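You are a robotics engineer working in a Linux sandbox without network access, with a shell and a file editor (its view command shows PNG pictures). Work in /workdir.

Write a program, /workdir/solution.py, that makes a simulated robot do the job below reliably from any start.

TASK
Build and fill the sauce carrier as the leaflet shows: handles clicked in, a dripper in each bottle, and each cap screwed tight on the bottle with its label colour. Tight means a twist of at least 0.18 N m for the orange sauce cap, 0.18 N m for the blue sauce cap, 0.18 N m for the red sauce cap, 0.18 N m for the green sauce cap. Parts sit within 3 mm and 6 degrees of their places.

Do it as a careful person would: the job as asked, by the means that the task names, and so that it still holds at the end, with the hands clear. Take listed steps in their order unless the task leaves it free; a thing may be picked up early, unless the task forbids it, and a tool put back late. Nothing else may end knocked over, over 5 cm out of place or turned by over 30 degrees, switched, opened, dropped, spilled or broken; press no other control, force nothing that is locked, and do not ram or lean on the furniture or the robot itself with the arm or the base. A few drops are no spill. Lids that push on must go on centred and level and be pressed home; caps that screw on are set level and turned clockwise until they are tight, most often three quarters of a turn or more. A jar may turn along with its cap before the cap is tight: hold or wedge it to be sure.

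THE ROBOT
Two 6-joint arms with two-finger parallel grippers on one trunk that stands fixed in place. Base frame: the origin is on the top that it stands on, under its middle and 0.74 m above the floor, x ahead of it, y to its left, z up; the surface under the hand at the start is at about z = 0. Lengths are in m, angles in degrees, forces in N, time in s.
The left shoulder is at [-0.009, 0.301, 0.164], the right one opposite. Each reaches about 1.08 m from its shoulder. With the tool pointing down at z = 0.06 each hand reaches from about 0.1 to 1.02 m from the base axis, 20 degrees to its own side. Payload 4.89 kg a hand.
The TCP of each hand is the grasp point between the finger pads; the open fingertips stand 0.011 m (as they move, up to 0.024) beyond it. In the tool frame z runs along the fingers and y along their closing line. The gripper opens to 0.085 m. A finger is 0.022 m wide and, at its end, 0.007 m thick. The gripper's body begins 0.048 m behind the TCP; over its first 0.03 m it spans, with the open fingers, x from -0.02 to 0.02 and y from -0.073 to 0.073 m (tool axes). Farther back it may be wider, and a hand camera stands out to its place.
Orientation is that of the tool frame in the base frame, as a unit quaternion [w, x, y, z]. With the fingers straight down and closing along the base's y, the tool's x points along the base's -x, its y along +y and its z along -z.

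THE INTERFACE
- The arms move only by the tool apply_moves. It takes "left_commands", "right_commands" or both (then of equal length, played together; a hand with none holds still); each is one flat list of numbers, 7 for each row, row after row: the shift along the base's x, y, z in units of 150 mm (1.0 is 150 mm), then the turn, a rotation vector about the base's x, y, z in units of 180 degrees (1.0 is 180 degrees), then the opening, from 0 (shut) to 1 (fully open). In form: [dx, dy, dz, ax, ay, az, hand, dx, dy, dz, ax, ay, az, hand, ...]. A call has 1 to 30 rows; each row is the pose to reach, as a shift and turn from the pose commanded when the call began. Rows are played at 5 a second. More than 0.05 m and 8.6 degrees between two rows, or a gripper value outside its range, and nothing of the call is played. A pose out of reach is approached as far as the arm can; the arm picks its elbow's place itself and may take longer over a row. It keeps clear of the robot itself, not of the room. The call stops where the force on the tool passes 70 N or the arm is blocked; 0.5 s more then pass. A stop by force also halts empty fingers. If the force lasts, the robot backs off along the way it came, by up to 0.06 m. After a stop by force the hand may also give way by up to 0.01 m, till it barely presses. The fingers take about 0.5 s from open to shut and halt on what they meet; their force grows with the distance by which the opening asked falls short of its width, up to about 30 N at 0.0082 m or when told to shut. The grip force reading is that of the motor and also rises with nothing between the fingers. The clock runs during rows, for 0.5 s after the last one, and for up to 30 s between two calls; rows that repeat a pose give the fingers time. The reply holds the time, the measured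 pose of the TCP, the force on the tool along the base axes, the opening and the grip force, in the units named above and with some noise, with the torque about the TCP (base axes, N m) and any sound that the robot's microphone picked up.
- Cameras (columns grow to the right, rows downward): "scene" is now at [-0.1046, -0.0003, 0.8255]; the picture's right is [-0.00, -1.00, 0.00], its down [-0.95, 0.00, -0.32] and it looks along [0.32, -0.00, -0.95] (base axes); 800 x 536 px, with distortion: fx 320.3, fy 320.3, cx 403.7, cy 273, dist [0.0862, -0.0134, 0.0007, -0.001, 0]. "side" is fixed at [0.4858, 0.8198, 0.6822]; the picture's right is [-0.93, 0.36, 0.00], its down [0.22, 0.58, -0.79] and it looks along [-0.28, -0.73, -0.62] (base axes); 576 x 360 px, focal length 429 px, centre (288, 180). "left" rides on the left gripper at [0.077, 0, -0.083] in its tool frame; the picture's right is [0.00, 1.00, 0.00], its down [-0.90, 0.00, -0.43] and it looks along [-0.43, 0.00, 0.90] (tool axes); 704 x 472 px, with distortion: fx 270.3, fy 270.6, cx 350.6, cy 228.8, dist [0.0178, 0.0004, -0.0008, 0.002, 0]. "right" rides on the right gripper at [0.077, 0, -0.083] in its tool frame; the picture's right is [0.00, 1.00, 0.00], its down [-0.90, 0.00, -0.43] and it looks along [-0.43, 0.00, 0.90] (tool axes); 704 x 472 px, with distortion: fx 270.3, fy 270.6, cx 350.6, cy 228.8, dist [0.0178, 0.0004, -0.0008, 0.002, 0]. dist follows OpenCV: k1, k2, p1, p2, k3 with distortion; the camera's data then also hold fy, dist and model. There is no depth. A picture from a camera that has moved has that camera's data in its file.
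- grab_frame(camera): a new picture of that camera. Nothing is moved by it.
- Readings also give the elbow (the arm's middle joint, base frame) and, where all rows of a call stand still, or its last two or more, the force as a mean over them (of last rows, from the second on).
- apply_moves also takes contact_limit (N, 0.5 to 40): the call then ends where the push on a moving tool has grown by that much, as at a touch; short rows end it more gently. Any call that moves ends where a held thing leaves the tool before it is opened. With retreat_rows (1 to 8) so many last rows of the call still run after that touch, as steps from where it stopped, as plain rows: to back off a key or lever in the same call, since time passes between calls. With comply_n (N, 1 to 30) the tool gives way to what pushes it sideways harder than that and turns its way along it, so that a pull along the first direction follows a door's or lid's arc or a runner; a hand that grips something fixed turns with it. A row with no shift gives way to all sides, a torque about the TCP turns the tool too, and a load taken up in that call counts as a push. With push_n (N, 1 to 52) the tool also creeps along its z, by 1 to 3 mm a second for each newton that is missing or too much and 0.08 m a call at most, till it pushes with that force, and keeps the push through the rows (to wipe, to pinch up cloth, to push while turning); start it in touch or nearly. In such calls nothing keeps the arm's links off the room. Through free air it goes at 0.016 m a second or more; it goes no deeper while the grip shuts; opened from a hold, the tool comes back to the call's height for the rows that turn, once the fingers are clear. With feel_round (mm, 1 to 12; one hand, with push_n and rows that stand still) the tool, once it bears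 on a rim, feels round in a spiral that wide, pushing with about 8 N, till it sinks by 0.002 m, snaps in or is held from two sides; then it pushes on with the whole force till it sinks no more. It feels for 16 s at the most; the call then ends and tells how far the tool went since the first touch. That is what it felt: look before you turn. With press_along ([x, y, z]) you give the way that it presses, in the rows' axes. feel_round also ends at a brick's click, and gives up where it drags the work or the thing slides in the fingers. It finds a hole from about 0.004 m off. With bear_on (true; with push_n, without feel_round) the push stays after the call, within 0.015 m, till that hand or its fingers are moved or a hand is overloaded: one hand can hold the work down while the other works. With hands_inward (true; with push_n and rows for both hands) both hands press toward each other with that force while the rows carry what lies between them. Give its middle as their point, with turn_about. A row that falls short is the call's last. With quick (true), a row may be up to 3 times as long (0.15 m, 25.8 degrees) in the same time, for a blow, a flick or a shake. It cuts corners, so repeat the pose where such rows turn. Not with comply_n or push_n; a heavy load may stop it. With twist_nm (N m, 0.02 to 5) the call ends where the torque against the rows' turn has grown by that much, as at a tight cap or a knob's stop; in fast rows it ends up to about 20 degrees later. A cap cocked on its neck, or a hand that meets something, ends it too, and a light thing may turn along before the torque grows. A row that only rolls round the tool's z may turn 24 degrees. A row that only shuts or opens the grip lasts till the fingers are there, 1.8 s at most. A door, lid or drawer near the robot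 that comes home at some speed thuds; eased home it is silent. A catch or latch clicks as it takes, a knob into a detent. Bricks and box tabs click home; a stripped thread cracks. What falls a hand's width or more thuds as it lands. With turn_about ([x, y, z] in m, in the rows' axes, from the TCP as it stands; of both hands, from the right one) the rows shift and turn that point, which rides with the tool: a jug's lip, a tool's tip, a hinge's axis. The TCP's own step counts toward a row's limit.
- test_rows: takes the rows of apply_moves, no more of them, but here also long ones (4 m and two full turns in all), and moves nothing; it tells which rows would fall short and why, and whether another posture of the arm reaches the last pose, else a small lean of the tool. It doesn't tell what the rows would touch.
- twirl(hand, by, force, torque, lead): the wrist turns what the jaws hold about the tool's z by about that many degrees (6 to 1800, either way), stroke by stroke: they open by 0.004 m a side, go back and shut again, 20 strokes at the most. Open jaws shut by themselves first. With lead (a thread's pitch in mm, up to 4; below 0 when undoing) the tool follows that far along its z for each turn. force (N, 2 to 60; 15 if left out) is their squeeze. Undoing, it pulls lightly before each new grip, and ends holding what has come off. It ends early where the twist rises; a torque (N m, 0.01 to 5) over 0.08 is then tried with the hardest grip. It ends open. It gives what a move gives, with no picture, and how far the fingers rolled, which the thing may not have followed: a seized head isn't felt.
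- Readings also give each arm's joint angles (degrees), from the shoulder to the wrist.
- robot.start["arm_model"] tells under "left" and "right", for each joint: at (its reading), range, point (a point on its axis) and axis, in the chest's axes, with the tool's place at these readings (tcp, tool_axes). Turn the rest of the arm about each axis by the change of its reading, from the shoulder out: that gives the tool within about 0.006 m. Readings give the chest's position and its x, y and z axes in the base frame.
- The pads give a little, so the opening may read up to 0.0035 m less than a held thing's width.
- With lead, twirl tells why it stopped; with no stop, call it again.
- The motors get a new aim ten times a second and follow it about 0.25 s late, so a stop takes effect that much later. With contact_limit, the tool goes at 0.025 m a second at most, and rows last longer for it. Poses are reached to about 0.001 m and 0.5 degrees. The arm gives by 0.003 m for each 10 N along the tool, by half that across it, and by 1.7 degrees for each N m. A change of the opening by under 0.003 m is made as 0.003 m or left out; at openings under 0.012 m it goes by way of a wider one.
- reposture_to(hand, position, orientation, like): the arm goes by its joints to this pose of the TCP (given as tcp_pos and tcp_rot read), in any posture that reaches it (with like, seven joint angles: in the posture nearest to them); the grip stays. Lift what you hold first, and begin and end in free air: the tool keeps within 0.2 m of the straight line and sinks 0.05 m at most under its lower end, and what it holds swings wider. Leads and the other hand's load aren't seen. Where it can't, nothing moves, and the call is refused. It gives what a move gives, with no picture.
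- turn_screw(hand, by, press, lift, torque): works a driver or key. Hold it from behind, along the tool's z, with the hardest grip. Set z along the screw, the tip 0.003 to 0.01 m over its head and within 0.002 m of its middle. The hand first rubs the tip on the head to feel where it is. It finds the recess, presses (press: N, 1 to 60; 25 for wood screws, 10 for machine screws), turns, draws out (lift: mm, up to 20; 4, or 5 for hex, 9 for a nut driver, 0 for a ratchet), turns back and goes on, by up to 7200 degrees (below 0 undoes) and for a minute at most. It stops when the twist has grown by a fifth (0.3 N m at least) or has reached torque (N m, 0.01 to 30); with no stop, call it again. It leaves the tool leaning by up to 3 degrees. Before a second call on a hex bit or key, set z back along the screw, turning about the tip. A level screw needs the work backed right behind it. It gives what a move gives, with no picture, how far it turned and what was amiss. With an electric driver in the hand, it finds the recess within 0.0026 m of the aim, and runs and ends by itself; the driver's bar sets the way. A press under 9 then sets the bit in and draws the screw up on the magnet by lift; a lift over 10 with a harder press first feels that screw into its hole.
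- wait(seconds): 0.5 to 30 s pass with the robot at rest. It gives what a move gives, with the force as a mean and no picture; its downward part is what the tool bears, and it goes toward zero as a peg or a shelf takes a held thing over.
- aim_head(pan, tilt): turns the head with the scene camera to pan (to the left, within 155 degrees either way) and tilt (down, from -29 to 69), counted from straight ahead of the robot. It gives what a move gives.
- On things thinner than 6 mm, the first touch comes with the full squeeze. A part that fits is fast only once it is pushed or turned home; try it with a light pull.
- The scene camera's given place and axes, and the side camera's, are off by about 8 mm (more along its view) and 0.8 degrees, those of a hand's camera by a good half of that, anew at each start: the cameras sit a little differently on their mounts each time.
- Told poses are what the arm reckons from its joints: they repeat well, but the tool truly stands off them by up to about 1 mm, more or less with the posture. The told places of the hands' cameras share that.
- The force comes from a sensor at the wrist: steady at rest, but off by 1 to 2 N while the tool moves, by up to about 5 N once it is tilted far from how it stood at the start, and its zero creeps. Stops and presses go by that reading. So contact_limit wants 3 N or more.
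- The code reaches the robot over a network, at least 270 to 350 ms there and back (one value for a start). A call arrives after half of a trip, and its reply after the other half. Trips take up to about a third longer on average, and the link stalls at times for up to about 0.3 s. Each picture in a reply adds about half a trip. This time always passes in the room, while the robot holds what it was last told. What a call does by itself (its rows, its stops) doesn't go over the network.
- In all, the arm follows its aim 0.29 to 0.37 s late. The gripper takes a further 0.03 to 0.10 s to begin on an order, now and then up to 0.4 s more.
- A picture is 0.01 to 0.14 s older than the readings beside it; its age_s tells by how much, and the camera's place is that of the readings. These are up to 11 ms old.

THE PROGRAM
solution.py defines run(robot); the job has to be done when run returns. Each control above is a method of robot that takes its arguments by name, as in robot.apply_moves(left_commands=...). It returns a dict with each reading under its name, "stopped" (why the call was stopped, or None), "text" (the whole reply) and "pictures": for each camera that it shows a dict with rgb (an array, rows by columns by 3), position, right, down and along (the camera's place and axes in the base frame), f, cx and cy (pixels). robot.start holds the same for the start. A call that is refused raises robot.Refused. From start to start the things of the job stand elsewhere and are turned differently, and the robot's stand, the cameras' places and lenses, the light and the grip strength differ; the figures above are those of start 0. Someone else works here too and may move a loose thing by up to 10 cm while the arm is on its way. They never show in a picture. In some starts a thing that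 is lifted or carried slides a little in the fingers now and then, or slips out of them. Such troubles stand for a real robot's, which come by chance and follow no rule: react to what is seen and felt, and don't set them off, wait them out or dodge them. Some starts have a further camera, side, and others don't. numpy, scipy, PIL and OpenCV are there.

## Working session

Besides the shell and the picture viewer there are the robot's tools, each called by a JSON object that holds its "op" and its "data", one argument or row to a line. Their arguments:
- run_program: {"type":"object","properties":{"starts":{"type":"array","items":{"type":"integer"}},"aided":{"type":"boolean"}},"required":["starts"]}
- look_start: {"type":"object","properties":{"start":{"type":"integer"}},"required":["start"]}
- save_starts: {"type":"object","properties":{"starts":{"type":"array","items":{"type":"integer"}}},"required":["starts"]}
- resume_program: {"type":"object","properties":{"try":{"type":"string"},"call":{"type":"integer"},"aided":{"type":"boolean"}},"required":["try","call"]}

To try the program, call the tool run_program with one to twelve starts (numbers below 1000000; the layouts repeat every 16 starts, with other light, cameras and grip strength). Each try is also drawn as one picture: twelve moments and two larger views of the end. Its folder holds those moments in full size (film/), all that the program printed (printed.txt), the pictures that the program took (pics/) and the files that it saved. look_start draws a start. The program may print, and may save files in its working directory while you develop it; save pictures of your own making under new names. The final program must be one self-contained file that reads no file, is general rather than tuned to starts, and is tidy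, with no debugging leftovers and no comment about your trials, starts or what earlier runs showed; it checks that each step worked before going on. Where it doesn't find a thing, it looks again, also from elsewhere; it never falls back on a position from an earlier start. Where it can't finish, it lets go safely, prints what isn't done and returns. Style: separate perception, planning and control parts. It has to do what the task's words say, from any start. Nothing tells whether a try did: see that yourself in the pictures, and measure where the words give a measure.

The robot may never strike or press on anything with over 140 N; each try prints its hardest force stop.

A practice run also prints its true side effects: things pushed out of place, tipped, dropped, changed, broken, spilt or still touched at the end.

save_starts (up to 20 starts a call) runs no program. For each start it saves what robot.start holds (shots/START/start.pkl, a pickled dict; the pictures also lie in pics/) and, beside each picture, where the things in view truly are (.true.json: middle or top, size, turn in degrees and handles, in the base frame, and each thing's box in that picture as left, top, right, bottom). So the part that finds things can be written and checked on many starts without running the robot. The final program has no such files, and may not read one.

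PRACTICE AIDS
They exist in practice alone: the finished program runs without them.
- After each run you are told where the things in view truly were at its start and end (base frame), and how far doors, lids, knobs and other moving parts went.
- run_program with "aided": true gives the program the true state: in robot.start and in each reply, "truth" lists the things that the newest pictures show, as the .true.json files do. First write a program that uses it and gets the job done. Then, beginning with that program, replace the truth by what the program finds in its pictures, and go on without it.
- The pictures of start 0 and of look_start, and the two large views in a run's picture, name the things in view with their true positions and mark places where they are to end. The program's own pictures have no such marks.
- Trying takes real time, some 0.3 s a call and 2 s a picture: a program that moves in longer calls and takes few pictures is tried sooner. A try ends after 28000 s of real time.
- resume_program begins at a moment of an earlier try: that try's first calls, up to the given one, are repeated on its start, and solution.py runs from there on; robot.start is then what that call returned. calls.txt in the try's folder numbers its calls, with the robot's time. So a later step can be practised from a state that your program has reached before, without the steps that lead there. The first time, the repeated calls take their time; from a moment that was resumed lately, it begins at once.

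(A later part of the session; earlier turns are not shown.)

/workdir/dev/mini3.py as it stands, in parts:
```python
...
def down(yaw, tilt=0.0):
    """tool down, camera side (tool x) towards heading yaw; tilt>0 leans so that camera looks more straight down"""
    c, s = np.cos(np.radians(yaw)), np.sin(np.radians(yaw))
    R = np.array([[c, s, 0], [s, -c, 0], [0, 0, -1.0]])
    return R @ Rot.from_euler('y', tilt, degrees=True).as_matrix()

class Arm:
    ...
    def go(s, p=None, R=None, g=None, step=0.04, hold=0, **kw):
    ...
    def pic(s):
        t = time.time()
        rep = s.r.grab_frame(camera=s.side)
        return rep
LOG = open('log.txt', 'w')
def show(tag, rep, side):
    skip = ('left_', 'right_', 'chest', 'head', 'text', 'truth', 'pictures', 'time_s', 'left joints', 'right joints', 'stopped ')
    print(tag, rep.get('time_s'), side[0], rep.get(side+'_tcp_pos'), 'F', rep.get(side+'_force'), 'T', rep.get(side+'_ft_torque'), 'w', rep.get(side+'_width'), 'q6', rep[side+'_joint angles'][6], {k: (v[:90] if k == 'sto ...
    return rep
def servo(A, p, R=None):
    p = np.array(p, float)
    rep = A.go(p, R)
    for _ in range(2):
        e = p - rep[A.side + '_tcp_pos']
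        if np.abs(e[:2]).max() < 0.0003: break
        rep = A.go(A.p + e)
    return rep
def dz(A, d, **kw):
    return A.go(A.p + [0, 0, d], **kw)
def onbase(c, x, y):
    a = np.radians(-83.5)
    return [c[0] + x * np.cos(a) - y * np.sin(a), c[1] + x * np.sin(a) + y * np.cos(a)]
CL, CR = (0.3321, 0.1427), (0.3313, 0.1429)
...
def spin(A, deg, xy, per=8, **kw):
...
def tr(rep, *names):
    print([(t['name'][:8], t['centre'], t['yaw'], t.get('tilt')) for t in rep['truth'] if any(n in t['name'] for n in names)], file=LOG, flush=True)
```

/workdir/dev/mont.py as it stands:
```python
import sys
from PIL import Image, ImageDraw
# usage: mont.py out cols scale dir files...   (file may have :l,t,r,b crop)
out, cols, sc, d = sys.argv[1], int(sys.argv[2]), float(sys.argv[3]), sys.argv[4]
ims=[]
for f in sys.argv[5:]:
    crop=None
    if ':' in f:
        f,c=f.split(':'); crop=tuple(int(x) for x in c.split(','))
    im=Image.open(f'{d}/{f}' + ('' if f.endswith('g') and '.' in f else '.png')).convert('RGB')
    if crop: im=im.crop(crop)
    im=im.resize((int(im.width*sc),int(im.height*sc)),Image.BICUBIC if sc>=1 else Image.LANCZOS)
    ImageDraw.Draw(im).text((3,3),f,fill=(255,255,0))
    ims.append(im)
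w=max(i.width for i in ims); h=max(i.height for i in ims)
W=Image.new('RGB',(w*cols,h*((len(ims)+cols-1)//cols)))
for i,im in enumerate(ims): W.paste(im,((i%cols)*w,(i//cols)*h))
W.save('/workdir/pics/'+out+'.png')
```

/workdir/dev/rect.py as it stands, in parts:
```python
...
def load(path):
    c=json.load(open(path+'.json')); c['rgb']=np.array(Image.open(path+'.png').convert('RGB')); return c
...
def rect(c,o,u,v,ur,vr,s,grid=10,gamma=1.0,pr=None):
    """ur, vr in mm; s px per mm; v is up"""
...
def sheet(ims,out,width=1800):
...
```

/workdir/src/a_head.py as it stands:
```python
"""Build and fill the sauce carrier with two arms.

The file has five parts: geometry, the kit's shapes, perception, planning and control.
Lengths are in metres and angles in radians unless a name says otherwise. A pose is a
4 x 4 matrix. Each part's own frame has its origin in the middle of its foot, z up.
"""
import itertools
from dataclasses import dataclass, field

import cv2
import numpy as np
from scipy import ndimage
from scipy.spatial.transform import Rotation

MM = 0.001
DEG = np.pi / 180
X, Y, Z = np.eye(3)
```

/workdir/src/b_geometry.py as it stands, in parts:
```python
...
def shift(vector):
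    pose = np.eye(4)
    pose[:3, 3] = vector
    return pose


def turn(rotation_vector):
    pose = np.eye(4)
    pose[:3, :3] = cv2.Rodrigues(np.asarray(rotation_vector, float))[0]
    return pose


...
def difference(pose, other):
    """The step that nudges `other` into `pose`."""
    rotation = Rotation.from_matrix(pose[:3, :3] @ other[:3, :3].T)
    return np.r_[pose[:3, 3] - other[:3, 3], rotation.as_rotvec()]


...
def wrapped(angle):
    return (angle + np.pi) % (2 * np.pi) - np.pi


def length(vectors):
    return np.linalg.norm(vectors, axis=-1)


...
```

```bash
cd /workdir
cat dev/mini3.py > solution.py; cat >> solution.py <<'E'
def run(robot):
    L, R = Arm(robot, 'left'), Arm(robot, 'right')
    R.go([0.32, 0.23, 0.24], down(200), g=0.95)
    R.go([0.3, 0.3, 0.24], down(300), g=0.95)
    show('above', R.go([0.255, 0.39, 0.24], down(0), g=0.95), 'right')
    servo(R, [0.2545, 0.39, 0.12]); R.pic()
    show('at', servo(R, [0.2545, 0.39, 0.068]), 'right'); R.pic()
    show('grip', R.go(g=0, hold=2), 'right'); R.pic()
    R.go([0.2545, 0.39, 0.22], step=0.03); tr(R.pic(), 'handle')
    h = onbase(CR, -0.1284, 0)
    for a in (-100, -200): R.go(R=down(a))
    show('over', servo(R, h + [0.22], down(96.5)), 'right'); R.pic()
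    servo(R, h + [0.141]); tr(R.pic(), 'handle')
    for f in (3, 6, 12, 20):
        show('insert %d' % f, dz(R, -0.04, contact_limit=f, step=0.002), 'right'); tr(R.pic(), 'handle')
    R.go(g=0.95, hold=2); dz(R, 0.06); tr(R.pic(), 'handle')
    R.go(g=0, hold=3)
    servo(R, h + [0.18])
    show('touch', dz(R, -0.05, contact_limit=4, step=0.002), 'right'); R.pic()
    for f in (15, 30, 50):
        show('push %d' % f, spin(R, 0, h, push_n=f, hold=6, bear_on=True), 'right'); tr(R.pic(), 'handle')
    dz(R, 0.06); tr(R.pic(), 'handle')
    LOG.flush()
E
```

```text
(no output)
```

{"op": "resume_program", "data": {
  "try": "009_start3",
  "call": 296,
  "aided": true
}}

```text
start 3: the program ran to its end; ended at 564 s after 50 calls; force stops 0; side effects: none; picture: runs/011_start3/film.png
truly, at the start (base frame, m): sauce carrier base middle [0.332, 0.142, 0.036], turned -84.0 degrees; notched side slat middle [0.455, 0.45, 0.032], turned -90.0 degrees; notched side slat middle [0.397, 0.45, 0.032], turned -90.0 degrees; divider middle [0.335, 0.538, 0.032], turned -90.0 degrees; divider middle [0.335, 0.45, 0.032], turned -90.0 degrees; divider middle [0.335, 0.362, 0.032], turned -90.0 degrees; comeback sauce bottle middle [0.3, -0.21, 0.075], turned -90.0 degrees; white dripper middle [0.44, -0.06, 0.015], turned -90.0 degrees; ranch sauce bottle middle [0.44, -0.21, 0.075], turned -90.0 degrees; white dripper middle [0.37, -0.06, 0.015], turned -90.0 degrees; hot pepper sauce bottle middle [0.091, -0.132, 0.071], turned 27.0 degrees; white dripper middle [0.3, -0.06, 0.015], turned -90.0 degrees; green tomato sauce bottle middle [0.37, -0.21, 0.075], turned -90.0 degrees; white dripper middle [0.23, -0.06, 0.015], turned -90.0 degrees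; wire carrier handle middle [0.255, 0.51, 0.041], turned 0.0 degrees; wire carrier handle middle [0.255, 0.39, 0.041], turned 0.0 degrees
truly, at the end (base frame, m): sauce carrier base middle [0.332, 0.143, 0.036], turned -84.0 degrees; notched side slat middle [0.302, 0.14, 0.04], turned -84.0 degrees; notched side slat middle [0.363, 0.146, 0.04], turned -84.0 degrees; divider middle [0.325, 0.199, 0.04], turned -174.0 degrees; divider middle [0.332, 0.142, 0.04], turned -174.0 degrees; divider middle [0.339, 0.087, 0.04], turned -174.0 degrees; comeback sauce bottle middle [0.322, 0.228, 0.083], turned -7.0 degrees; white dripper middle [0.342, 0.058, 0.156], turned -84.0 degrees; ranch sauce bottle middle [0.329, 0.172, 0.083], turned 7.0 degrees; white dripper middle [0.329, 0.172, 0.156], turned -86.0 degrees; hot pepper sauce bottle middle [0.091, -0.132, 0.071], turned 27.0 degrees; green tomato sauce bottle middle [0.341, 0.057, 0.083], turned 6.0 degrees; white dripper middle [0.23, -0.06, 0.015], turned -90.0 degrees; wire carrier handle middle [0.255, 0.51, 0.041], turned 0.0 degrees; wire carrier handle middle [0.255, 0.39, 0.041], turned 0.0 degrees; orange sauce cap middle [0.322, 0.228, 0.155], turned -102.0 degrees
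```

```bash
cd /workdir; cat runs/011_start3/log.txt | sed "s/{'stopped': 'stopped in row/STOP/; s/(right hand): the force on the tool changed by as much as was asked; the//; s/('wire car', \[0.255, 0.51, 0.041\], 0.0, 0), //" | cut -c1-250; ls runs/011_start3/pics/*.png
```

```text
above 495.2 r [0.2734, 0.3523, 0.2397] F [0.1, -0.2, -0.4] T [0.02, 0.06, 0.03] w 0.0812 q6 -89.8 {'right hand out of reach, approached as far as the arm can': 'row 5 (row 5: the arm would meet the other arm; short by 0.005 m and 3.0 degrees)'}
at 503.2 r [0.26, 0.3793, 0.1521] F [-0.4, -0.5, 0.2] T [0.05, 0.01, 0.04] w 0.0812 q6 -88.0 {'right hand out of reach, approached as far as the arm can': 'row 1 (row 1: the arm would meet the other arm; short by 0.028 m and 0.0 degrees)'}
grip 505.8 r [0.26, 0.3793, 0.1521] F [0.0, -0.6, 0.0] T [0.06, 0.05, 0.04] w 0.0 q6 -88.0 {}
[('wire car', [0.255, 0.39, 0.041], 0.0, 0)]
over 519.7 r [0.3172, 0.2709, 0.2205] F [-0.3, -0.2, -0.5] T [-0.01, 0.01, 0.03] w 0.0 q6 142.7 {}
[('wire car', [0.255, 0.39, 0.041], 0.0, 0)]
insert 3 529.5 r [0.3164, 0.2704, 0.101] F [0.0, -0.6, -0.1] T [0.05, 0.05, 0.02] w 0.0 q6 142.7 {}
[('wire car', [0.255, 0.39, 0.041], 0.0, 0)]
insert 6 531.9 r [0.3164, 0.2707, 0.0956] F [-0.6, -0.6, 0.1] T [0.07, 0.0, 0.03] w 0.0 q6 142.7 STOP 6  '}
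[('wire car', [0.255, 0.39, 0.041], 0.0, 0)]
insert 12 534.2 r [0.3164, 0.2708, 0.0956] F [-0.5, 0.0, 0.9] T [0.0, 0.01, 0.04] w 0.0 q6 142.7 STOP 5  '}
[('wire car', [0.255, 0.39, 0.041], 0.0, 0)]
insert 20 536.9 r [0.3163, 0.2708, 0.0956] F [0.0, -0.3, 0.7] T [0.05, 0.06, 0.04] w 0.0 q6 142.7 STOP 6  '}
[('wire car', [0.255, 0.39, 0.041], 0.0, 0)]
[('wire car', [0.255, 0.39, 0.041], 0.0, 0)]
touch 553.0 r [0.3174, 0.2712, 0.1294] F [-0.2, -0.2, 0.1] T [0.0, 0.03, 0.03] w 0.0 q6 142.7 {}
push 15 555.8 r [0.3169, 0.2702, 0.0956] F [-2.6, -4.4, 16.9] T [-0.18, 0.09, 0.03] w 0.0 q6 142.7 {}
[('wire car', [0.255, 0.39, 0.041], 0.0, 0)]
push 30 558.6 r [0.3168, 0.2702, 0.0955] F [-4.5, -8.2, 31.1] T [-0.33, 0.18, 0.03] w 0.0 q6 142.7 {}
[('wire car', [0.255, 0.39, 0.041], 0.0, 0)]
push 50 561.4 r [0.3168, 0.2702, 0.0955] F [-6.6, -16.7, 50.2] T [-0.45, 0.24, 0.05] w 0.0 q6 142.8 {}
[('wire car', [0.255, 0.39, 0.041], 0.0, 0)]
[('wire car', [0.255, 0.39, 0.041], 0.0, 0)]
runs/011_start3/pics/344_right.png
runs/011_start3/pics/351_right.png
runs/011_start3/pics/355_right.png
runs/011_start3/pics/357_right.png
runs/011_start3/pics/359_right.png
runs/011_start3/pics/366_right.png
runs/011_start3/pics/370_right.png
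runs/011_start3/pics/372_right.png
runs/011_start3/pics/374_right.png
runs/011_start3/pics/376_right.png
runs/011_start3/pics/378_right.png
runs/011_start3/pics/381_right.png
runs/011_start3/pics/388_right.png
runs/011_start3/pics/390_right.png
runs/011_start3/pics/392_right.png
runs/011_start3/pics/394_right.png
runs/011_start3/pics/396_right.png
```

```bash
cd /workdir; python3 - <<'E'
s=open('solution.py').read()
s=s.replace("    R.go([0.32, 0.23, 0.24], down(200), g=0.95)\n","    L.go([0.3, 0.85, 0.3], down(230)); L.go([-0.3, 0.75, 0.3], down(300))\n    R.go([0.32, 0.23, 0.24], down(200), g=0.95)\n")
open('solution.py','w').write(s)
E
```

```text
(no output)
```

{"op": "resume_program", "data": {
  "try": "009_start3",
  "call": 296,
  "aided": true
}}

```text
start 3: the program ran to its end; ended at 565 s after 48 calls; force stops 0; side effects: none; picture: runs/012_start3/film.png
truly, at the start (base frame, m): sauce carrier base middle [0.332, 0.142, 0.036], turned -84.0 degrees; notched side slat middle [0.455, 0.45, 0.032], turned -90.0 degrees; notched side slat middle [0.397, 0.45, 0.032], turned -90.0 degrees; divider middle [0.335, 0.538, 0.032], turned -90.0 degrees; divider middle [0.335, 0.45, 0.032], turned -90.0 degrees; divider middle [0.335, 0.362, 0.032], turned -90.0 degrees; comeback sauce bottle middle [0.3, -0.21, 0.075], turned -90.0 degrees; white dripper middle [0.44, -0.06, 0.015], turned -90.0 degrees; ranch sauce bottle middle [0.44, -0.21, 0.075], turned -90.0 degrees; white dripper middle [0.37, -0.06, 0.015], turned -90.0 degrees; hot pepper sauce bottle middle [0.091, -0.132, 0.071], turned 27.0 degrees; white dripper middle [0.3, -0.06, 0.015], turned -90.0 degrees; green tomato sauce bottle middle [0.37, -0.21, 0.075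], turned -90.0 degrees; white dripper middle [0.23, -0.06, 0.015], turned -90.0 degrees; wire carrier handle middle [0.255, 0.51, 0.041], turned 0.0 degrees; wire carrier handle middle [0.255, 0.39, 0.041], turned 0.0 degrees
truly, at the end (base frame, m): sauce carrier base middle [0.332, 0.143, 0.036], turned -84.0 degrees; notched side slat middle [0.302, 0.14, 0.04], turned -84.0 degrees; notched side slat middle [0.363, 0.146, 0.04], turned -84.0 degrees; divider middle [0.326, 0.199, 0.04], turned -174.0 degrees; divider middle [0.332, 0.143, 0.04], turned -174.0 degrees; divider middle [0.339, 0.087, 0.04], turned -174.0 degrees; comeback sauce bottle middle [0.323, 0.228, 0.083], turned -8.0 degrees; white dripper middle [0.342, 0.058, 0.156], turned -84.0 degrees; ranch sauce bottle middle [0.329, 0.172, 0.083], turned 6.0 degrees; white dripper middle [0.329, 0.172, 0.156], turned -86.0 degrees; hot pepper sauce bottle middle [0.091, -0.132, 0.071], turned 27.0 degrees; green tomato sauce bottle middle [0.341, 0.058, 0.083], turned 6.0 degrees; white dripper middle [0.23, -0.06, 0.015], turned -90.0 degrees; wire carrier handle middle [0.255, 0.51, 0.041], turned 0.0 degrees; wire carrier handle middle [0.318, 0.27, 0.089], turned 97.0 degrees; orange sauce cap middle [0.323, 0.228, 0.155], turned -102.0 degrees
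```

```bash
cd /workdir; cat runs/012_start3/log.txt | sed "s/{'stopped': 'stopped in row/STOP/; s/(right hand): the force on the tool changed by as much as was asked; the//; s/('wire car', \[0.255, 0.51, 0.041\], 0.0, 0), //" | cut -c1-250; ls runs/012_start3/pics/ | grep png | tr '\n' ' '
```

```text
above 502.9 r [0.2545, 0.3896, 0.2396] F [-0.6, -0.9, 0.0] T [0.12, -0.05, 0.03] w 0.0812 q6 -112.4 {}
at 508.9 r [0.2547, 0.3899, 0.0674] F [-0.2, -0.4, 0.0] T [0.04, 0.01, 0.03] w 0.0812 q6 -112.3 {}
grip 511.2 r [0.2546, 0.39, 0.0679] F [0.0, -0.1, -0.4] T [0.02, 0.04, 0.02] w 0.0604 q6 -112.6 {}
[('wire car', [0.255, 0.389, 0.193], 0.0, 0)]
over 526.2 r [0.3171, 0.2703, 0.2207] F [-0.3, -0.2, -1.2] T [0.01, 0.02, 0.04] w 0.0604 q6 142.7 {}
[('wire car', [0.318, 0.269, 0.114], 96.0, 0)]
insert 3 532.4 r [0.317, 0.2706, 0.1174] F [-0.6, -0.1, 0.5] T [0.04, 0.0, 0.04] w 0.0604 q6 142.7 STOP 15 '}
[('wire car', [0.318, 0.269, 0.09], 96.0, 1)]
insert 6 534.5 r [0.317, 0.2707, 0.1173] F [-0.2, -0.5, 0.8] T [0.05, 0.06, 0.05] w 0.0604 q6 142.7 STOP 4  '}
[('wire car', [0.318, 0.269, 0.09], 96.0, 1)]
insert 12 536.7 r [0.3172, 0.2713, 0.1173] F [-0.2, -0.4, 1.3] T [0.07, 0.08, 0.05] w 0.0604 q6 142.7 STOP 5  '}
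[('wire car', [0.318, 0.27, 0.09], 96.0, 0)]
insert 20 540.1 r [0.3171, 0.2715, 0.1116] F [-1.0, 1.8, -1.7] T [0.16, 0.06, -0.01] w 0.0607 q6 142.7 STOP 10 '}
[('wire car', [0.318, 0.27, 0.091], 97.0, 0)]
[('wire car', [0.318, 0.27, 0.09], 97.0, 0)]
touch 554.3 r [0.317, 0.2701, 0.1505] F [-0.1, -0.4, 0.6] T [0.03, 0.03, 0.04] w 0.0 q6 142.6 STOP 17 '}
push 15 557.1 r [0.3167, 0.2715, 0.1504] F [-0.6, -0.2, 15.0] T [-0.01, -0.01, 0.01] w 0.0 q6 142.7 {}
[('wire car', [0.318, 0.271, 0.09], 97.0, 1)]
push 30 560.0 r [0.3166, 0.271, 0.1492] F [-3.9, -3.6, 29.6] T [-0.03, 0.12, 0.01] w 0.0 q6 142.6 {'heard': 'snap'}
[('wire car', [0.318, 0.271, 0.089], 97.0, 1)]
push 50 562.9 r [0.3167, 0.2711, 0.149] F [-5.2, -4.9, 51.4] T [-0.09, 0.1, 0.01] w 0.0 q6 142.6 {}
[('wire car', [0.318, 0.271, 0.089], 97.0, 1)]
[('wire car', [0.318, 0.27, 0.089], 97.0, 0)]
344_right.png 353_right.png 355_right.png 357_right.png 360_right.png 366_right.png 368_right.png 370_right.png 372_right.png 374_right.png 376_right.png 380_right.png 386_right.png 388_right.png 390_right.png 392_right.png 394_right.png 
```

```bash
cd /workdir
python3 dev/mont.py m1 3 0.75 runs/012_start3/pics 353_right 355_right 360_right 366_right 368_right 380_right
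```

```text
(no output)
```

View /workdir/pics/m1.png

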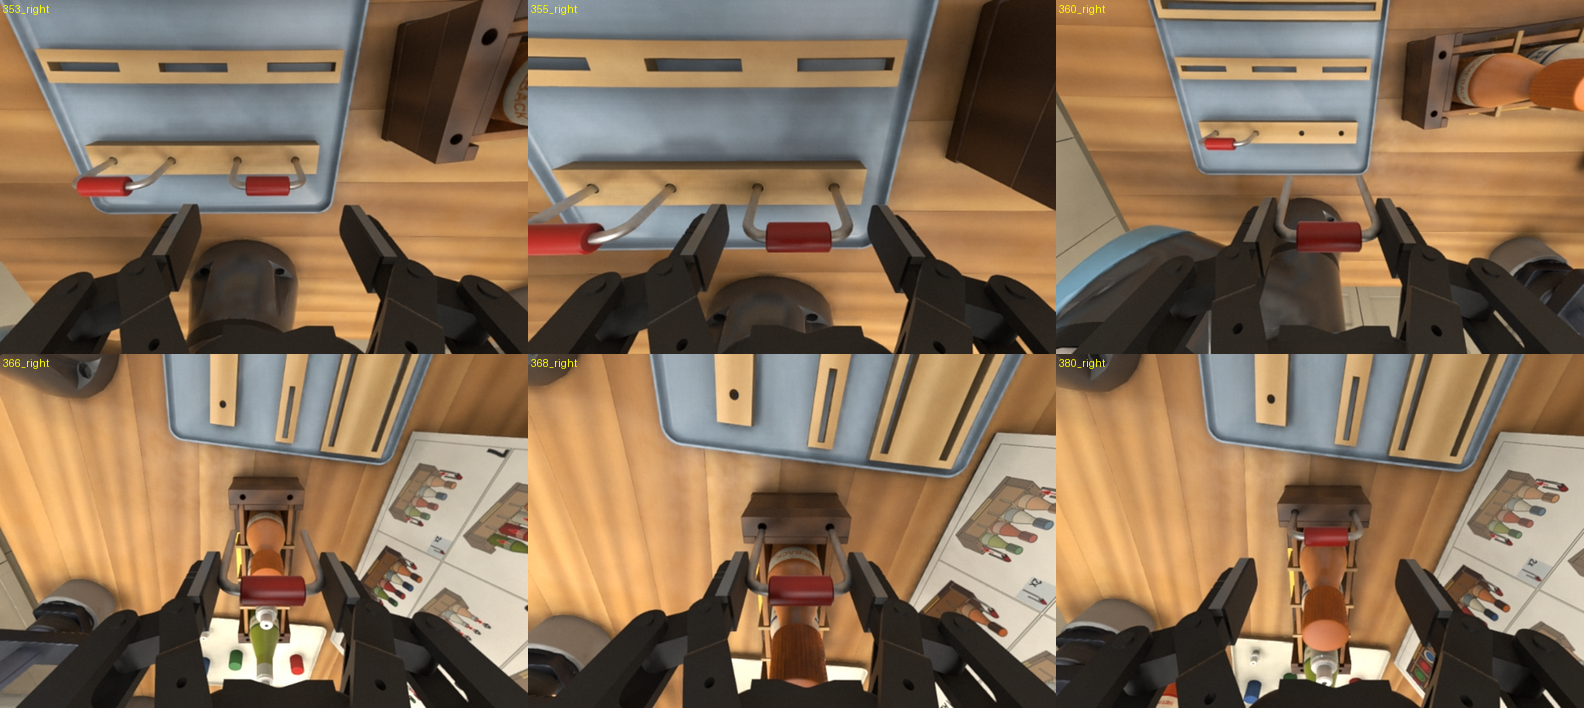

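```bash
cd /workdir; python3 - <<'E'
import pickle, numpy as np, sys
sys.path.insert(0,'dev')
from rect import *
ims=[]
for s in range(16):
    d=pickle.load(open(f'shots/{s}/start.pkl','rb'))
    txt=open('truth16.txt').read().split('== start ')[s+1].split('\n')
    g=lambda k:[l.split(k)[1] for l in txt if k in l]
    f=lambda t:t.split('] [')[0]+'] '+t.split('] ')[-1]
    print(s,'L',np.round(d['left_tcp_pos'],2),'R',np.round(d['right_tcp_pos'],2),'base',f(g('carrier base')[0]),'red',[f(t) for t in g('pepper sauce bottle')],'h',g('handle')[0].split('] ')[0] if g('handle') else '', len(d['pictures']))
    c=d['pictures']['scene']
    y0=[0,.15,.6,.15,0,.35,.5,.25,.25,.55,0,.35,.5,.6,.55,.15][s]
    by=float(g('carrier base')[0].split(',')[1])
    ims.append(rect(c,[0,by,0.02],[0,-1,0],[1,0,0],(-600,600),(-150,560),0.39,grid=500))
sheet(ims,'lay',1900)
print(d['arm_model']['left'])
E
```

```text
0 L [0.47 0.02 0.29] R [ 0.55 -0.51  0.3 ] base  [0.23, -0.019, 0.036] -34.0 0  red [' [-0.048, -0.181, 0.023] 44.0 90 '] h  [0.206, 0.24, 0.041 4
1 L [0.52 0.21 0.27] R [ 0.61 -0.22  0.32] base  [0.343, 0.135, 0.036] -131.0 0  red [' [0.218, -0.157, 0.075] -117.0 0 '] h  [0.255, 0.39, 0.041 4
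2 L [0.21 0.92 0.29] R [ 0.51 -0.28  0.27] base  [0.309, 0.59, 0.036] -91.0 0  red [' [0.039, 0.13, 0.023] 169.0 90 '] h  [0.205, 0.84, 0.041 4
3 L [0.51 0.24 0.28] R [ 0.54 -0.15  0.32] base  [0.332, 0.142, 0.036] -84.0 0  red [' [0.091, -0.132, 0.071] 27.0 0 '] h  [0.255, 0.39, 0.041 4
4 L [ 0.56 -0.01  0.34] R [ 0.57 -0.54  0.33] base  [0.237, 0.013, 0.036] 163.0 0  red [' [0.369, -0.212, 0.027] 108.0 90 '] h  [0.206, 0.241, 0.041 4
5 L [0.57 0.23 0.3 ] R [ 0.54 -0.15  0.35] base  [0.32, 0.119, 0.036] -20.0 0  red [' [0.095, -0.091, 0.071] 65.0 0 '] h  [0.255, 0.39, 0.041 4
6 L [0.43 0.46 0.31] R [0.47 0.03 0.29] base  [0.304, 0.518, 0.036] -158.0 0  red [' [0.243, 0.105, 0.071] -89.0 0 '] h  [0.253, 0.785, 0.041 4
7 L [0.51 0.24 0.34] R [ 0.6  -0.23  0.28] base  [0.312, 0.162, 0.036] -180.0 0  red [' [0.045, -0.095, 0.071] 179.0 0 '] h  [0.255, 0.39, 0.041 4
8 L [0.42 0.84 0.31] R [0.39 0.02 0.34] base  [0.348, 0.253, 0.036] -131.0 0  red [' [0.149, -0.14, 0.071] -116.0 0 '] h  [0.255, 0.49, 0.041 4
9 L [0.35 0.89 0.33] R [0.39 0.04 0.31] base  [0.309, 0.582, 0.036] 18.0 0  red [' [0.1, 0.165, 0.071] 31.0 0 '] h  [0.255, 0.79, 0.041 4
10 L [0.35 0.9  0.3 ] R [0.47 0.03 0.26] base  [0.333, 0.497, 0.036] -111.0 0  red [' [0.079, 0.103, 0.071] -165.0 0 '] h  [0.205, 0.74, 0.041 4
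11 L [0.62 0.4  0.36] R [ 0.55 -0.13  0.34] base  [0.332, 0.155, 0.036] -91.0 0  red [' [0.084, -0.145, 0.071] -16.0 0 '] h  [0.255, 0.39, 0.041 4
12 L [0.35 0.9  0.26] R [0.47 0.01 0.34] base  [0.331, 0.283, 0.036] 178.0 0  red [' [0.126, -0.041, 0.071] 172.0 0 '] h  [0.255, 0.59, 0.041 4
13 L [0.63 0.31 0.35] R [ 0.53 -0.2   0.33] base  [0.316, 0.139, 0.036] 163.0 0  red [' [0.12, -0.088, 0.071] 171.0 0 '] h  [0.255, 0.39, 0.041 4
14 L [0.48 0.28 0.36] R [ 0.47 -0.09  0.36] base  [0.319, 0.186, 0.036] -156.0 0  red [' [0.22, -0.143, 0.075] -131.0 0 '] h  [0.255, 0.39, 0.041 4
15 L [0.28 0.9  0.3 ] R [ 0.56 -0.02  0.33] base  [0.306, 0.252, 0.036] -24.0 0  red [' [0.06, -0.105, 0.071] -103.0 0 '] h  [0.255, 0.49, 0.041 4
{'at': [-80.51, 2.49, 0.0, 95.05, 97.5, 89.96, -80.5], 'range': [[-170.0, 170.0], [-95.0, 112.0], [0.0, 0.0], [2.0, 164.0], [-66.0, 273.0], [-170.0, 170.0], [-175.0, 175.0]], 'point': [[0.06, 0.42, 0.0], [0.1961, 0.3972, 0.0], [0.1961, 0.3972, 0.0], [0.07, 0.4371, 0.4246], [0.1341, 0.8204, 0.3732], [0.2593, 0.7994, 0.3732], [0.2759, 0.898, 0.2731]], 'axis': [[0.0, 0.0, -1.0], [-0.9863, 0.1649, 0.0], [0.0, 0.0, 0.0], [-0.9863, 0.1649, 0.0], [0.9863, -0.1649, 0.0], [0.1649, 0.9863, -0.0007], [-0.0006, 0.0008, 1.0]], 'slides': [False, False, False, False, False, False, False], 'tcp': [0.2759, 0.8979, 0.1311], 'tool_axes': [[-1.0, 0.0, -0.0006], [0.0, 1.0, -0.0008], [0.0006, -0.0008, -1.0]]}
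```

View /workdir/pics/lay.png

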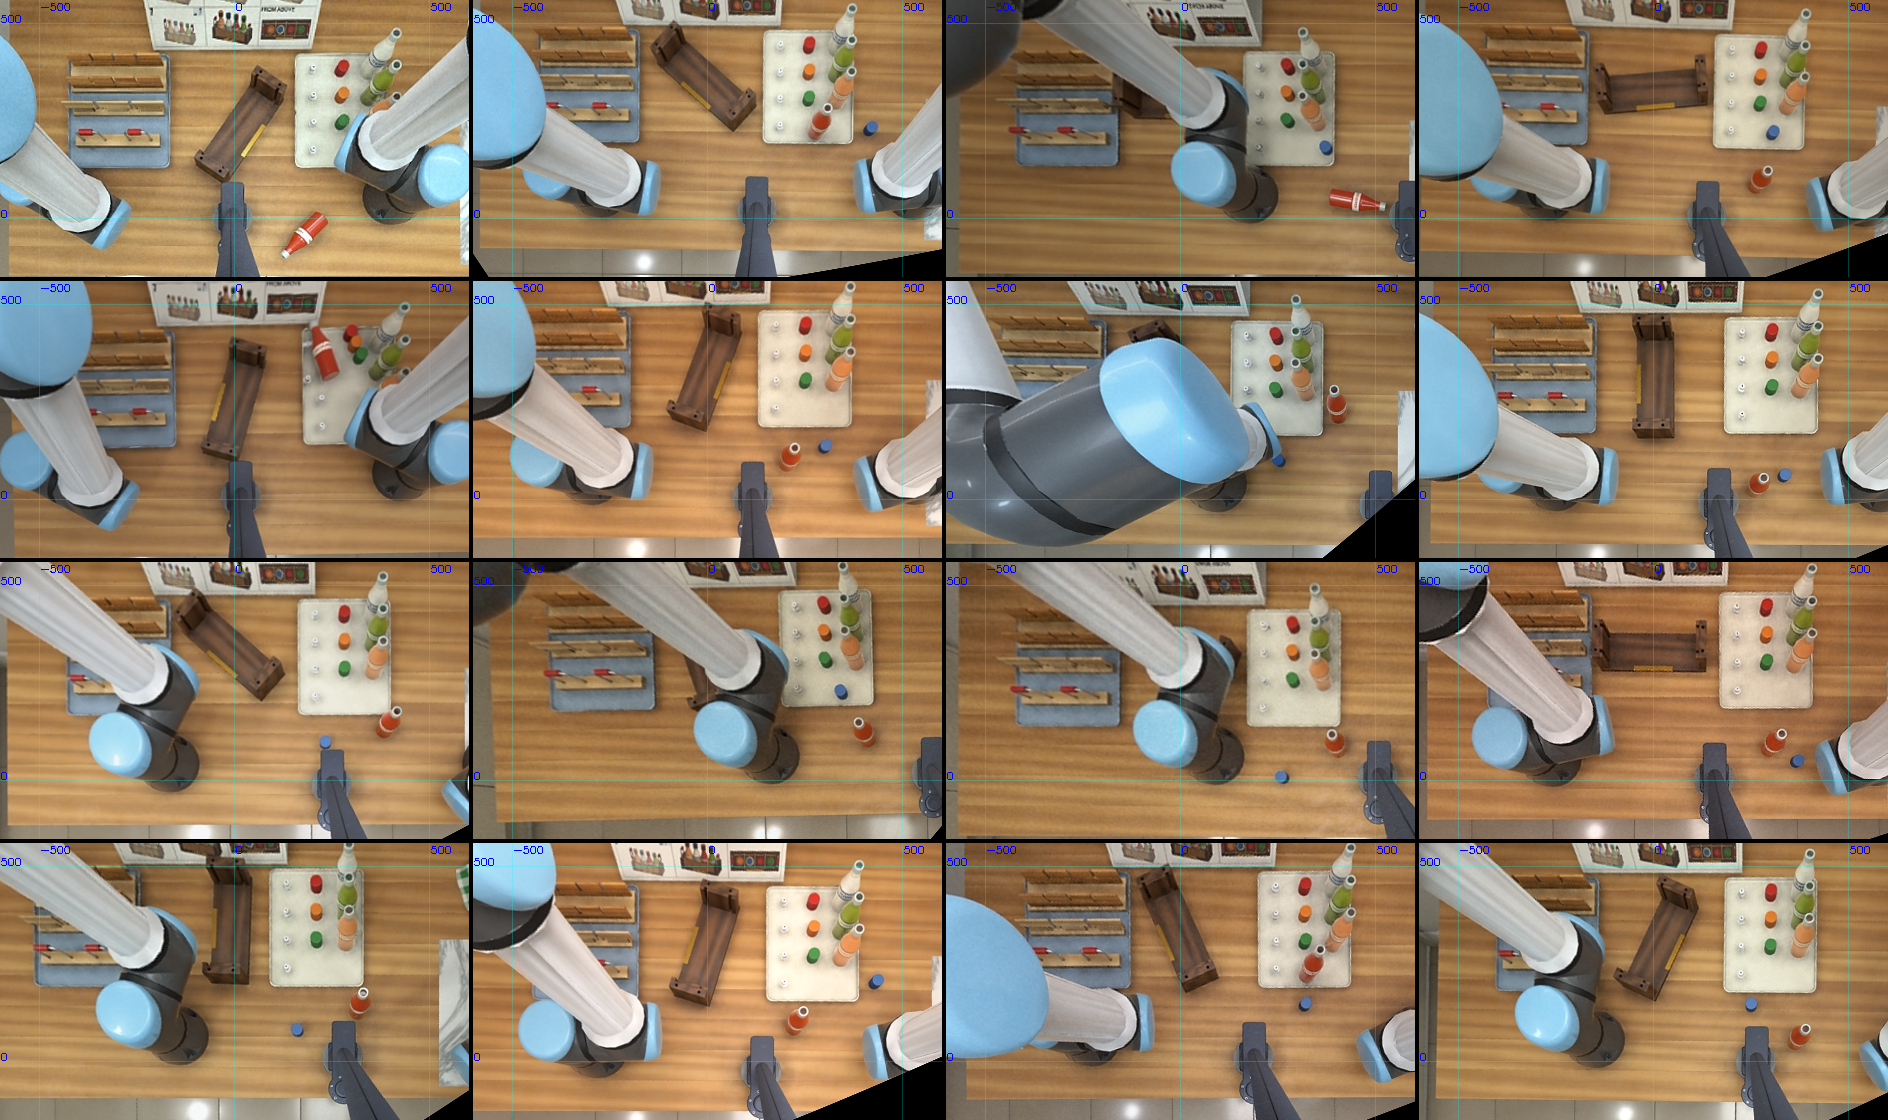

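```bash
cd /workdir
grep -i "dripper" runs/007_start3/log.txt | cut -c1-200
cat > src/f_arm.py <<'E'


# ======================================================================================
# Planning: the arms' kinematics
# ======================================================================================

TOOL_DOWN = turn(Y * np.pi)


class Linkage:
    """One arm, elbow up and wrist outward.

    A posture is (heading, upper arm, elbow, wrist pitch, wrist roll, spin), with the wrist's
    pitch counted from the level. All methods take and give stacks of postures or poses.
    """

    UPPER_ARM, FOREARM, OFFSET, WRIST, TOOL = 0.425, 0.392, 0.134, 0.1, 0.242
    LOW = np.array([-168, -90, 12, -125, -72, -172]) * DEG
    HIGH = np.array([168, 108, 161, 125, 72, 172]) * DEG

    def __init__(self, shoulder):
        self.shoulder = np.asarray(shoulder, float)
        self.side = -np.sign(shoulder[1])

    def joints(self, postures):
        """The sideways direction, the elbow, the forearm's end and the wrist's middle."""
        heading, upper, elbow, pitch = postures.T[:4, :, None]
        ahead = np.cos(heading) * X + np.sin(heading) * Y
        aside = self.side * (np.cos(heading) * Y - np.sin(heading) * X)
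        bend = self.shoulder + self.UPPER_ARM * (np.sin(upper) * ahead + np.cos(upper) * Z)
        end = bend + self.FOREARM * (np.sin(upper + elbow) * ahead + np.cos(upper + elbow) * Z)
        wrist = end + self.OFFSET * aside + self.WRIST * (np.cos(pitch) * ahead - np.sin(pitch) * Z)
        return aside, bend, end, wrist

    def poses(self, postures):
        turned = Rotation.from_rotvec(postures[:, :1] * Z) * Rotation.from_euler("YXZ", postures[:, 3:])
        poses = np.tile(np.eye(4), (len(postures), 1, 1))
        poses[:, :3, :3] = turned.as_matrix() @ TOOL_DOWN[:3, :3]
        poses[:, :3, 3] = self.joints(postures)[3] + self.TOOL * poses[:, :3, 2]
        return poses

    def postures(self, poses):
        """The nearest posture for each tool pose; `allows` tells whether it is a real one."""
        x, y, z = (poses[:, :3, 3] - self.TOOL * poses[:, :3, 2] - self.shoulder).T
        ahead = np.sqrt(np.maximum(x * x + y * y - self.OFFSET ** 2, 0))
        heading = wrapped(np.arctan2(y, x) - self.side * np.arctan2(self.OFFSET, ahead))
        local = Rotation.from_rotvec(-heading[:, None] * Z).as_matrix() @ (poses @ TOOL_DOWN)[:, :3, :3]
        pitch = np.arctan2(local[:, 0, 2], local[:, 2, 2])
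        roll = np.arcsin(np.clip(-local[:, 1, 2], -1, 1))
        spin = np.arctan2(local[:, 1, 0], local[:, 1, 1])
        out, up = ahead - self.WRIST * np.cos(pitch), z + self.WRIST * np.sin(pitch)
        cosine = (out ** 2 + up ** 2 - self.UPPER_ARM ** 2 - self.FOREARM ** 2) / (
            2 * self.UPPER_ARM * self.FOREARM)
        elbow = np.where(ahead > 0.06, np.arccos(np.clip(cosine, -1, 1)), np.pi)
        upper = np.arctan2(out, up) - np.arctan2(self.FOREARM * np.sin(elbow),
                                                 self.UPPER_ARM + self.FOREARM * np.cos(elbow))
        return np.c_[heading, upper, elbow, pitch, roll, spin]

    def allows(self, postures):
        wrist_bend = postures[:, 1] + postures[:, 2] - postures[:, 3]
        within = np.all((postures >= self.LOW) & (postures <= self.HIGH), axis=1)
        return within & (wrist_bend > -60 * DEG) & (wrist_bend < 265 * DEG)
E
cat src/a_head.py src/b_geometry.py src/f_arm.py > solution.py; cat >> solution.py <<'E'

import pickle
def pose_of(rep, side):
    p = shift(rep[side + '_tcp_pos']); p[:3, :3] = Rotation.from_quat(np.roll(rep[side + '_tcp_rot'], -1)).as_matrix(); return p
def rows_for(now, poses, g):
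    return [float(v) for p in poses for v in np.r_[difference(p, now) / np.r_[[0.15] * 3, [np.pi] * 3], g]]
def go(robot, rep, side, K, q, g=1):
    q0 = K.postures(pose_of(rep, side)[None])[0]
    P = K.poses(np.linspace(q0, q, 200))
    n = int(np.ceil(max(max(length(d[:3]) / 0.045, length(d[3:]) / (8 * DEG)) for d in (difference(a, b) for a, b in zip(P, P[1:]))) * 200)) + 1
    P = K.poses(np.linspace(q0, q, n + 1))[1:]
    for i in range(0, n, 20):
        rep = robot.apply_moves(**{side + '_commands': rows_for(pose_of(rep, side), P[i:i + 20], g)})
    return rep
def run(robot):
    rep = robot.start
    K = {s: Linkage(np.array(rep['arm_model'][s]['point'][0]) + rep['chest position']) for s in ('left', 'right')}
    rng = np.random.default_rng(int(abs(rep['left_tcp_pos'][0]) * 1e4))
    out = {'probe': [], 'fine': [], 'joints': []}
    def at(s, x, y, z, spin=0):
        q = K[s].postures((shift([x, y, z]) @ TOOL_DOWN)[None])[0]; q[5] = spin; return q
    for s in K:
        q = K[s].postures(pose_of(rep, s)[None])[0]
        q[1:3] = at(s, 0.06 + 0.36, K[s].shoulder[1], 0.33)[1:3]
        rep = go(robot, rep, s, K[s], q)
    for active, la, ra, g in (('left', (0.38, 0.2, 0.3), (0.42, -0.5, 0.33), 1), ('right', (0.42, 0.45, 0.33), (0.38, -0.1, 0.3), 0.4), ('right', (0.25, 0.75, 0.33), (0.38, 0.0, 0.3), 0.4), ('right', (0.38, 0.25, 0.25), (0.38, -0.2, 0.3), 0.4)):
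        rep = go(robot, rep, 'right', K['right'], at('right', *ra), g)
        rep = go(robot, rep, 'left', K['left'], at('left', *la), g)
        out['joints'].append({k: v for k, v in rep.items() if k not in ('text', 'truth')})
        other = 'left' if active == 'right' else 'right'
        A = K[active]; now = pose_of(rep, active); q0 = A.postures(now[None])[0]
        qo = K[other].postures(pose_of(rep, other)[None])
        done = 0
        while done < 90:
            mode = rng.integers(4)
            aim = [A.shoulder * [1, 1, 0], np.zeros(3), K[other].shoulder * [1, 1, 0], pose_of(rep, other)[:3, 3] - [0, 0, 0.1]][mode] + [*rng.normal(0, 0.04, 2), rng.uniform(0.03, 0.25)]
            a = rng.uniform(-1.7, 1.7); d = np.array([np.cos(a), np.sin(a), 0])
            R = turn(np.cross(Z, d) * rng.choice([0, 0, 0.3, 0.6, 0.8])) @ turn(Z * rng.uniform(-3.2, 3.2)) @ TOOL_DOWN
            P = np.array([shift(aim + d * r) @ R for r in np.linspace(0.32, 0.03, 24)])
            Q = A.postures(P); ok = A.allows(Q) & (np.abs(Q[:, 5] - Q[0, 5]) < 2)
            n = int(np.cumprod(ok).sum())
            if n < 8: continue
            P = np.r_[A.poses(np.linspace(q0, Q[0], 8))[1:-1], P[:n]]
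            try:
                r = robot.test_rows(**{active + '_commands': rows_for(now, P, g)})
            except robot.Refused as e:
                print(e); done += 1; continue
            out['probe'].append((active, g, P, qo[0], {k: v for k, v in r.items() if 'short' in k or k == 'text'}))
            done += 1
    rep = go(robot, rep, 'right', K['right'], at('right', 0.35, -0.05, 0.3), 0.4)
    for d in ([0.3, 0, 0], [-0.3, 0, 0], [0, 0.3, 0], [0, -0.3, 0], [0, 0, -3], [0.3, 0, -3], [-0.3, 0, -3], [0, 0, 3]):
        for i in range(6):
            rep = robot.apply_moves(right_commands=[v / 150 for v in d] + [0, 0, 0, 0.4])
            out['fine'].append((d, rep['right_tcp_pos'], rep['time_s']))
    pickle.dump(out, open('probe.pkl', 'wb'))
E
```

```text
dripper 239.4 r [0.3218, 0.2276, 0.1812] F [0.5, -0.2, 0.8] T [-0.03, 0.04, 0.02] w 0.0125 q6 50.1 {'stopped': "stopped in row 9 (right hand): the force on the tool changed by as much as was asked; th
dripper2 242.1 r [0.3222, 0.2285, 0.1811] F [-0.1, -0.9, 1.3] T [0.0, 0.01, 0.02] w 0.0125 q6 50.2 {'stopped': "stopped in row 8 (right hand): the force on the tool changed by as much as was asked; th
dripper 271.1 r [0.3284, 0.1715, 0.1812] F [0.6, 0.1, 0.6] T [0.01, 0.07, 0.02] w 0.0125 q6 47.3 {'stopped': "stopped in row 9 (right hand): the force on the tool changed by as much as was asked; the 
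dripper2 273.7 r [0.3283, 0.1716, 0.1811] F [0.6, 0.3, 0.9] T [0.03, 0.0, 0.0] w 0.0125 q6 47.3 {'stopped': "stopped in row 8 (right hand): the force on the tool changed by as much as was asked; the c
dripper 298.8 r [0.3414, 0.0578, 0.1812] F [0.0, -0.1, 0.0] T [-0.09, 0.09, 0.01] w 0.0125 q6 39.0 {'stopped': "stopped in row 8 (right hand): the force on the tool changed by as much as was asked; th
dripper2 301.4 r [0.3414, 0.0587, 0.1811] F [0.2, -0.4, 1.5] T [-0.05, 0.05, 0.02] w 0.0125 q6 39.1 {'stopped': "stopped in row 8 (right hand): the force on the tool changed by as much as was asked; t
```

{"op": "run_program", "data": {
  "starts": [3,19,35],
  "aided": true
}}

```text
start 3: the program ran to its end; ended at 210 s after 419 calls; force stops 0; side effects: none; picture: runs/013_start3/film.png
truly, at the start (base frame, m): sauce carrier base middle [0.332, 0.142, 0.036], turned -84.0 degrees; notched side slat middle [0.455, 0.45, 0.032], turned -90.0 degrees; notched side slat middle [0.397, 0.45, 0.032], turned -90.0 degrees; divider middle [0.335, 0.538, 0.032], turned -90.0 degrees; divider middle [0.335, 0.45, 0.032], turned -90.0 degrees; divider middle [0.335, 0.362, 0.032], turned -90.0 degrees; comeback sauce bottle middle [0.3, -0.21, 0.075], turned -90.0 degrees; white dripper middle [0.44, -0.06, 0.015], turned -90.0 degrees; ranch sauce bottle middle [0.44, -0.21, 0.075], turned -90.0 degrees; white dripper middle [0.37, -0.06, 0.015], turned -90.0 degrees; hot pepper sauce bottle middle [0.091, -0.132, 0.071], turned 27.0 degrees; white dripper middle [0.3, -0.06, 0.015], turned -90.0 degrees; green tomato sauce bottle middle [0.37, -0.21, 0.075], turned -90.0 degrees; white dripper middle [0.23, -0.06, 0.015], turned -90.0 degrees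; wire carrier handle middle [0.255, 0.51, 0.041], turned 0.0 degrees; wire carrier handle middle [0.255, 0.39, 0.041], turned 0.0 degrees
truly, at the end (base frame, m): sauce carrier base middle [0.332, 0.142, 0.036], turned -84.0 degrees; notched side slat middle [0.455, 0.45, 0.032], turned -90.0 degrees; notched side slat middle [0.397, 0.45, 0.032], turned -90.0 degrees; divider middle [0.335, 0.538, 0.032], turned -90.0 degrees; divider middle [0.335, 0.45, 0.032], turned -90.0 degrees; divider middle [0.335, 0.362, 0.032], turned -90.0 degrees; comeback sauce bottle middle [0.3, -0.21, 0.075], turned -90.0 degrees; white dripper middle [0.44, -0.06, 0.015], turned -90.0 degrees; ranch sauce bottle middle [0.44, -0.21, 0.075], turned -90.0 degrees; white dripper middle [0.37, -0.06, 0.015], turned -90.0 degrees; hot pepper sauce bottle middle [0.091, -0.132, 0.071], turned 27.0 degrees; white dripper middle [0.3, -0.06, 0.015], turned -90.0 degrees; green tomato sauce bottle middle [0.37, -0.21, 0.075], turned -90.0 degrees; white dripper middle [0.23, -0.06, 0.015], turned -90.0 degrees; wire carrier handle middle [0.255, 0.51, 0.041], turned 0.0 degrees; wire carrier handle middle [0.255, 0.39, 0.041], turned 0.0 degrees

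start 19: the program ran to its end; ended at 191 s after 419 calls; force stops 0; side effects: none; picture: runs/013_start19/film.png
truly, at the start (base frame, m): sauce carrier base middle [0.332, 0.142, 0.036], turned -84.0 degrees; notched side slat middle [0.455, 0.45, 0.032], turned -90.0 degrees; notched side slat middle [0.397, 0.45, 0.032], turned -90.0 degrees; divider middle [0.335, 0.538, 0.032], turned -90.0 degrees; divider middle [0.335, 0.45, 0.032], turned -90.0 degrees; divider middle [0.335, 0.362, 0.032], turned -90.0 degrees; comeback sauce bottle middle [0.3, -0.21, 0.075], turned -90.0 degrees; white dripper middle [0.44, -0.06, 0.015], turned -90.0 degrees; ranch sauce bottle middle [0.44, -0.21, 0.075], turned -90.0 degrees; white dripper middle [0.37, -0.06, 0.015], turned -90.0 degrees; hot pepper sauce bottle middle [0.091, -0.132, 0.071], turned 27.0 degrees; white dripper middle [0.3, -0.06, 0.015], turned -90.0 degrees; green tomato sauce bottle middle [0.37, -0.21, 0.075], turned -90.0 degrees; white dripper middle [0.23, -0.06, 0.015], turned -90.0 degrees; wire carrier handle middle [0.255, 0.51, 0.041], turned 0.0 degrees; wire carrier handle middle [0.255, 0.39, 0.041], turned 0.0 degrees
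truly, at the end (base frame, m): sauce carrier base middle [0.332, 0.142, 0.036], turned -84.0 degrees; notched side slat middle [0.455, 0.45, 0.032], turned -90.0 degrees; notched side slat middle [0.397, 0.45, 0.032], turned -90.0 degrees; divider middle [0.335, 0.538, 0.032], turned -90.0 degrees; divider middle [0.335, 0.45, 0.032], turned -90.0 degrees; divider middle [0.335, 0.362, 0.032], turned -90.0 degrees; comeback sauce bottle middle [0.3, -0.21, 0.075], turned -90.0 degrees; white dripper middle [0.44, -0.06, 0.015], turned -90.0 degrees; ranch sauce bottle middle [0.44, -0.21, 0.075], turned -90.0 degrees; white dripper middle [0.37, -0.06, 0.015], turned -90.0 degrees; hot pepper sauce bottle middle [0.091, -0.132, 0.071], turned 27.0 degrees; white dripper middle [0.3, -0.06, 0.015], turned -90.0 degrees; green tomato sauce bottle middle [0.37, -0.21, 0.075], turned -90.0 degrees; white dripper middle [0.23, -0.06, 0.015], turned -90.0 degrees; wire carrier handle middle [0.255, 0.51, 0.041], turned 0.0 degrees; wire carrier handle middle [0.255, 0.39, 0.041], turned 0.0 degrees

start 35: the program ran to its end; ended at 197 s after 419 calls; force stops 0; side effects: none; picture: runs/013_start35/film.png
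truly, at the start (base frame, m): sauce carrier base middle [0.332, 0.142, 0.036], turned -84.0 degrees; notched side slat middle [0.455, 0.45, 0.032], turned -90.0 degrees; notched side slat middle [0.397, 0.45, 0.032], turned -90.0 degrees; divider middle [0.335, 0.538, 0.032], turned -90.0 degrees; divider middle [0.335, 0.45, 0.032], turned -90.0 degrees; divider middle [0.335, 0.362, 0.032], turned -90.0 degrees; comeback sauce bottle middle [0.3, -0.21, 0.075], turned -90.0 degrees; white dripper middle [0.44, -0.06, 0.015], turned -90.0 degrees; ranch sauce bottle middle [0.44, -0.21, 0.075], turned -90.0 degrees; white dripper middle [0.37, -0.06, 0.015], turned -90.0 degrees; hot pepper sauce bottle middle [0.091, -0.132, 0.071], turned 27.0 degrees; white dripper middle [0.3, -0.06, 0.015], turned -90.0 degrees; green tomato sauce bottle middle [0.37, -0.21, 0.075], turned -90.0 degrees; white dripper middle [0.23, -0.06, 0.015], turned -90.0 degrees; wire carrier handle middle [0.255, 0.51, 0.041], turned 0.0 degrees; wire carrier handle middle [0.255, 0.39, 0.041], turned 0.0 degrees
truly, at the end (base frame, m): sauce carrier base middle [0.332, 0.142, 0.036], turned -84.0 degrees; notched side slat middle [0.455, 0.45, 0.032], turned -90.0 degrees; notched side slat middle [0.397, 0.45, 0.032], turned -90.0 degrees; divider middle [0.335, 0.538, 0.032], turned -90.0 degrees; divider middle [0.335, 0.45, 0.032], turned -90.0 degrees; divider middle [0.335, 0.362, 0.032], turned -90.0 degrees; comeback sauce bottle middle [0.3, -0.21, 0.075], turned -90.0 degrees; white dripper middle [0.44, -0.06, 0.015], turned -90.0 degrees; ranch sauce bottle middle [0.44, -0.21, 0.075], turned -90.0 degrees; white dripper middle [0.37, -0.06, 0.015], turned -90.0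 degrees; hot pepper sauce bottle middle [0.091, -0.132, 0.071], turned 27.0 degrees; white dripper middle [0.3, -0.06, 0.015], turned -90.0 degrees; green tomato sauce bottle middle [0.37, -0.21, 0.075], turned -90.0 degrees; white dripper middle [0.23, -0.06, 0.015], turned -90.0 degrees; wire carrier handle middle [0.255, 0.51, 0.041], turned 0.0 degrees; wire carrier handle middle [0.255, 0.39, 0.041], turned 0.0 degrees
```

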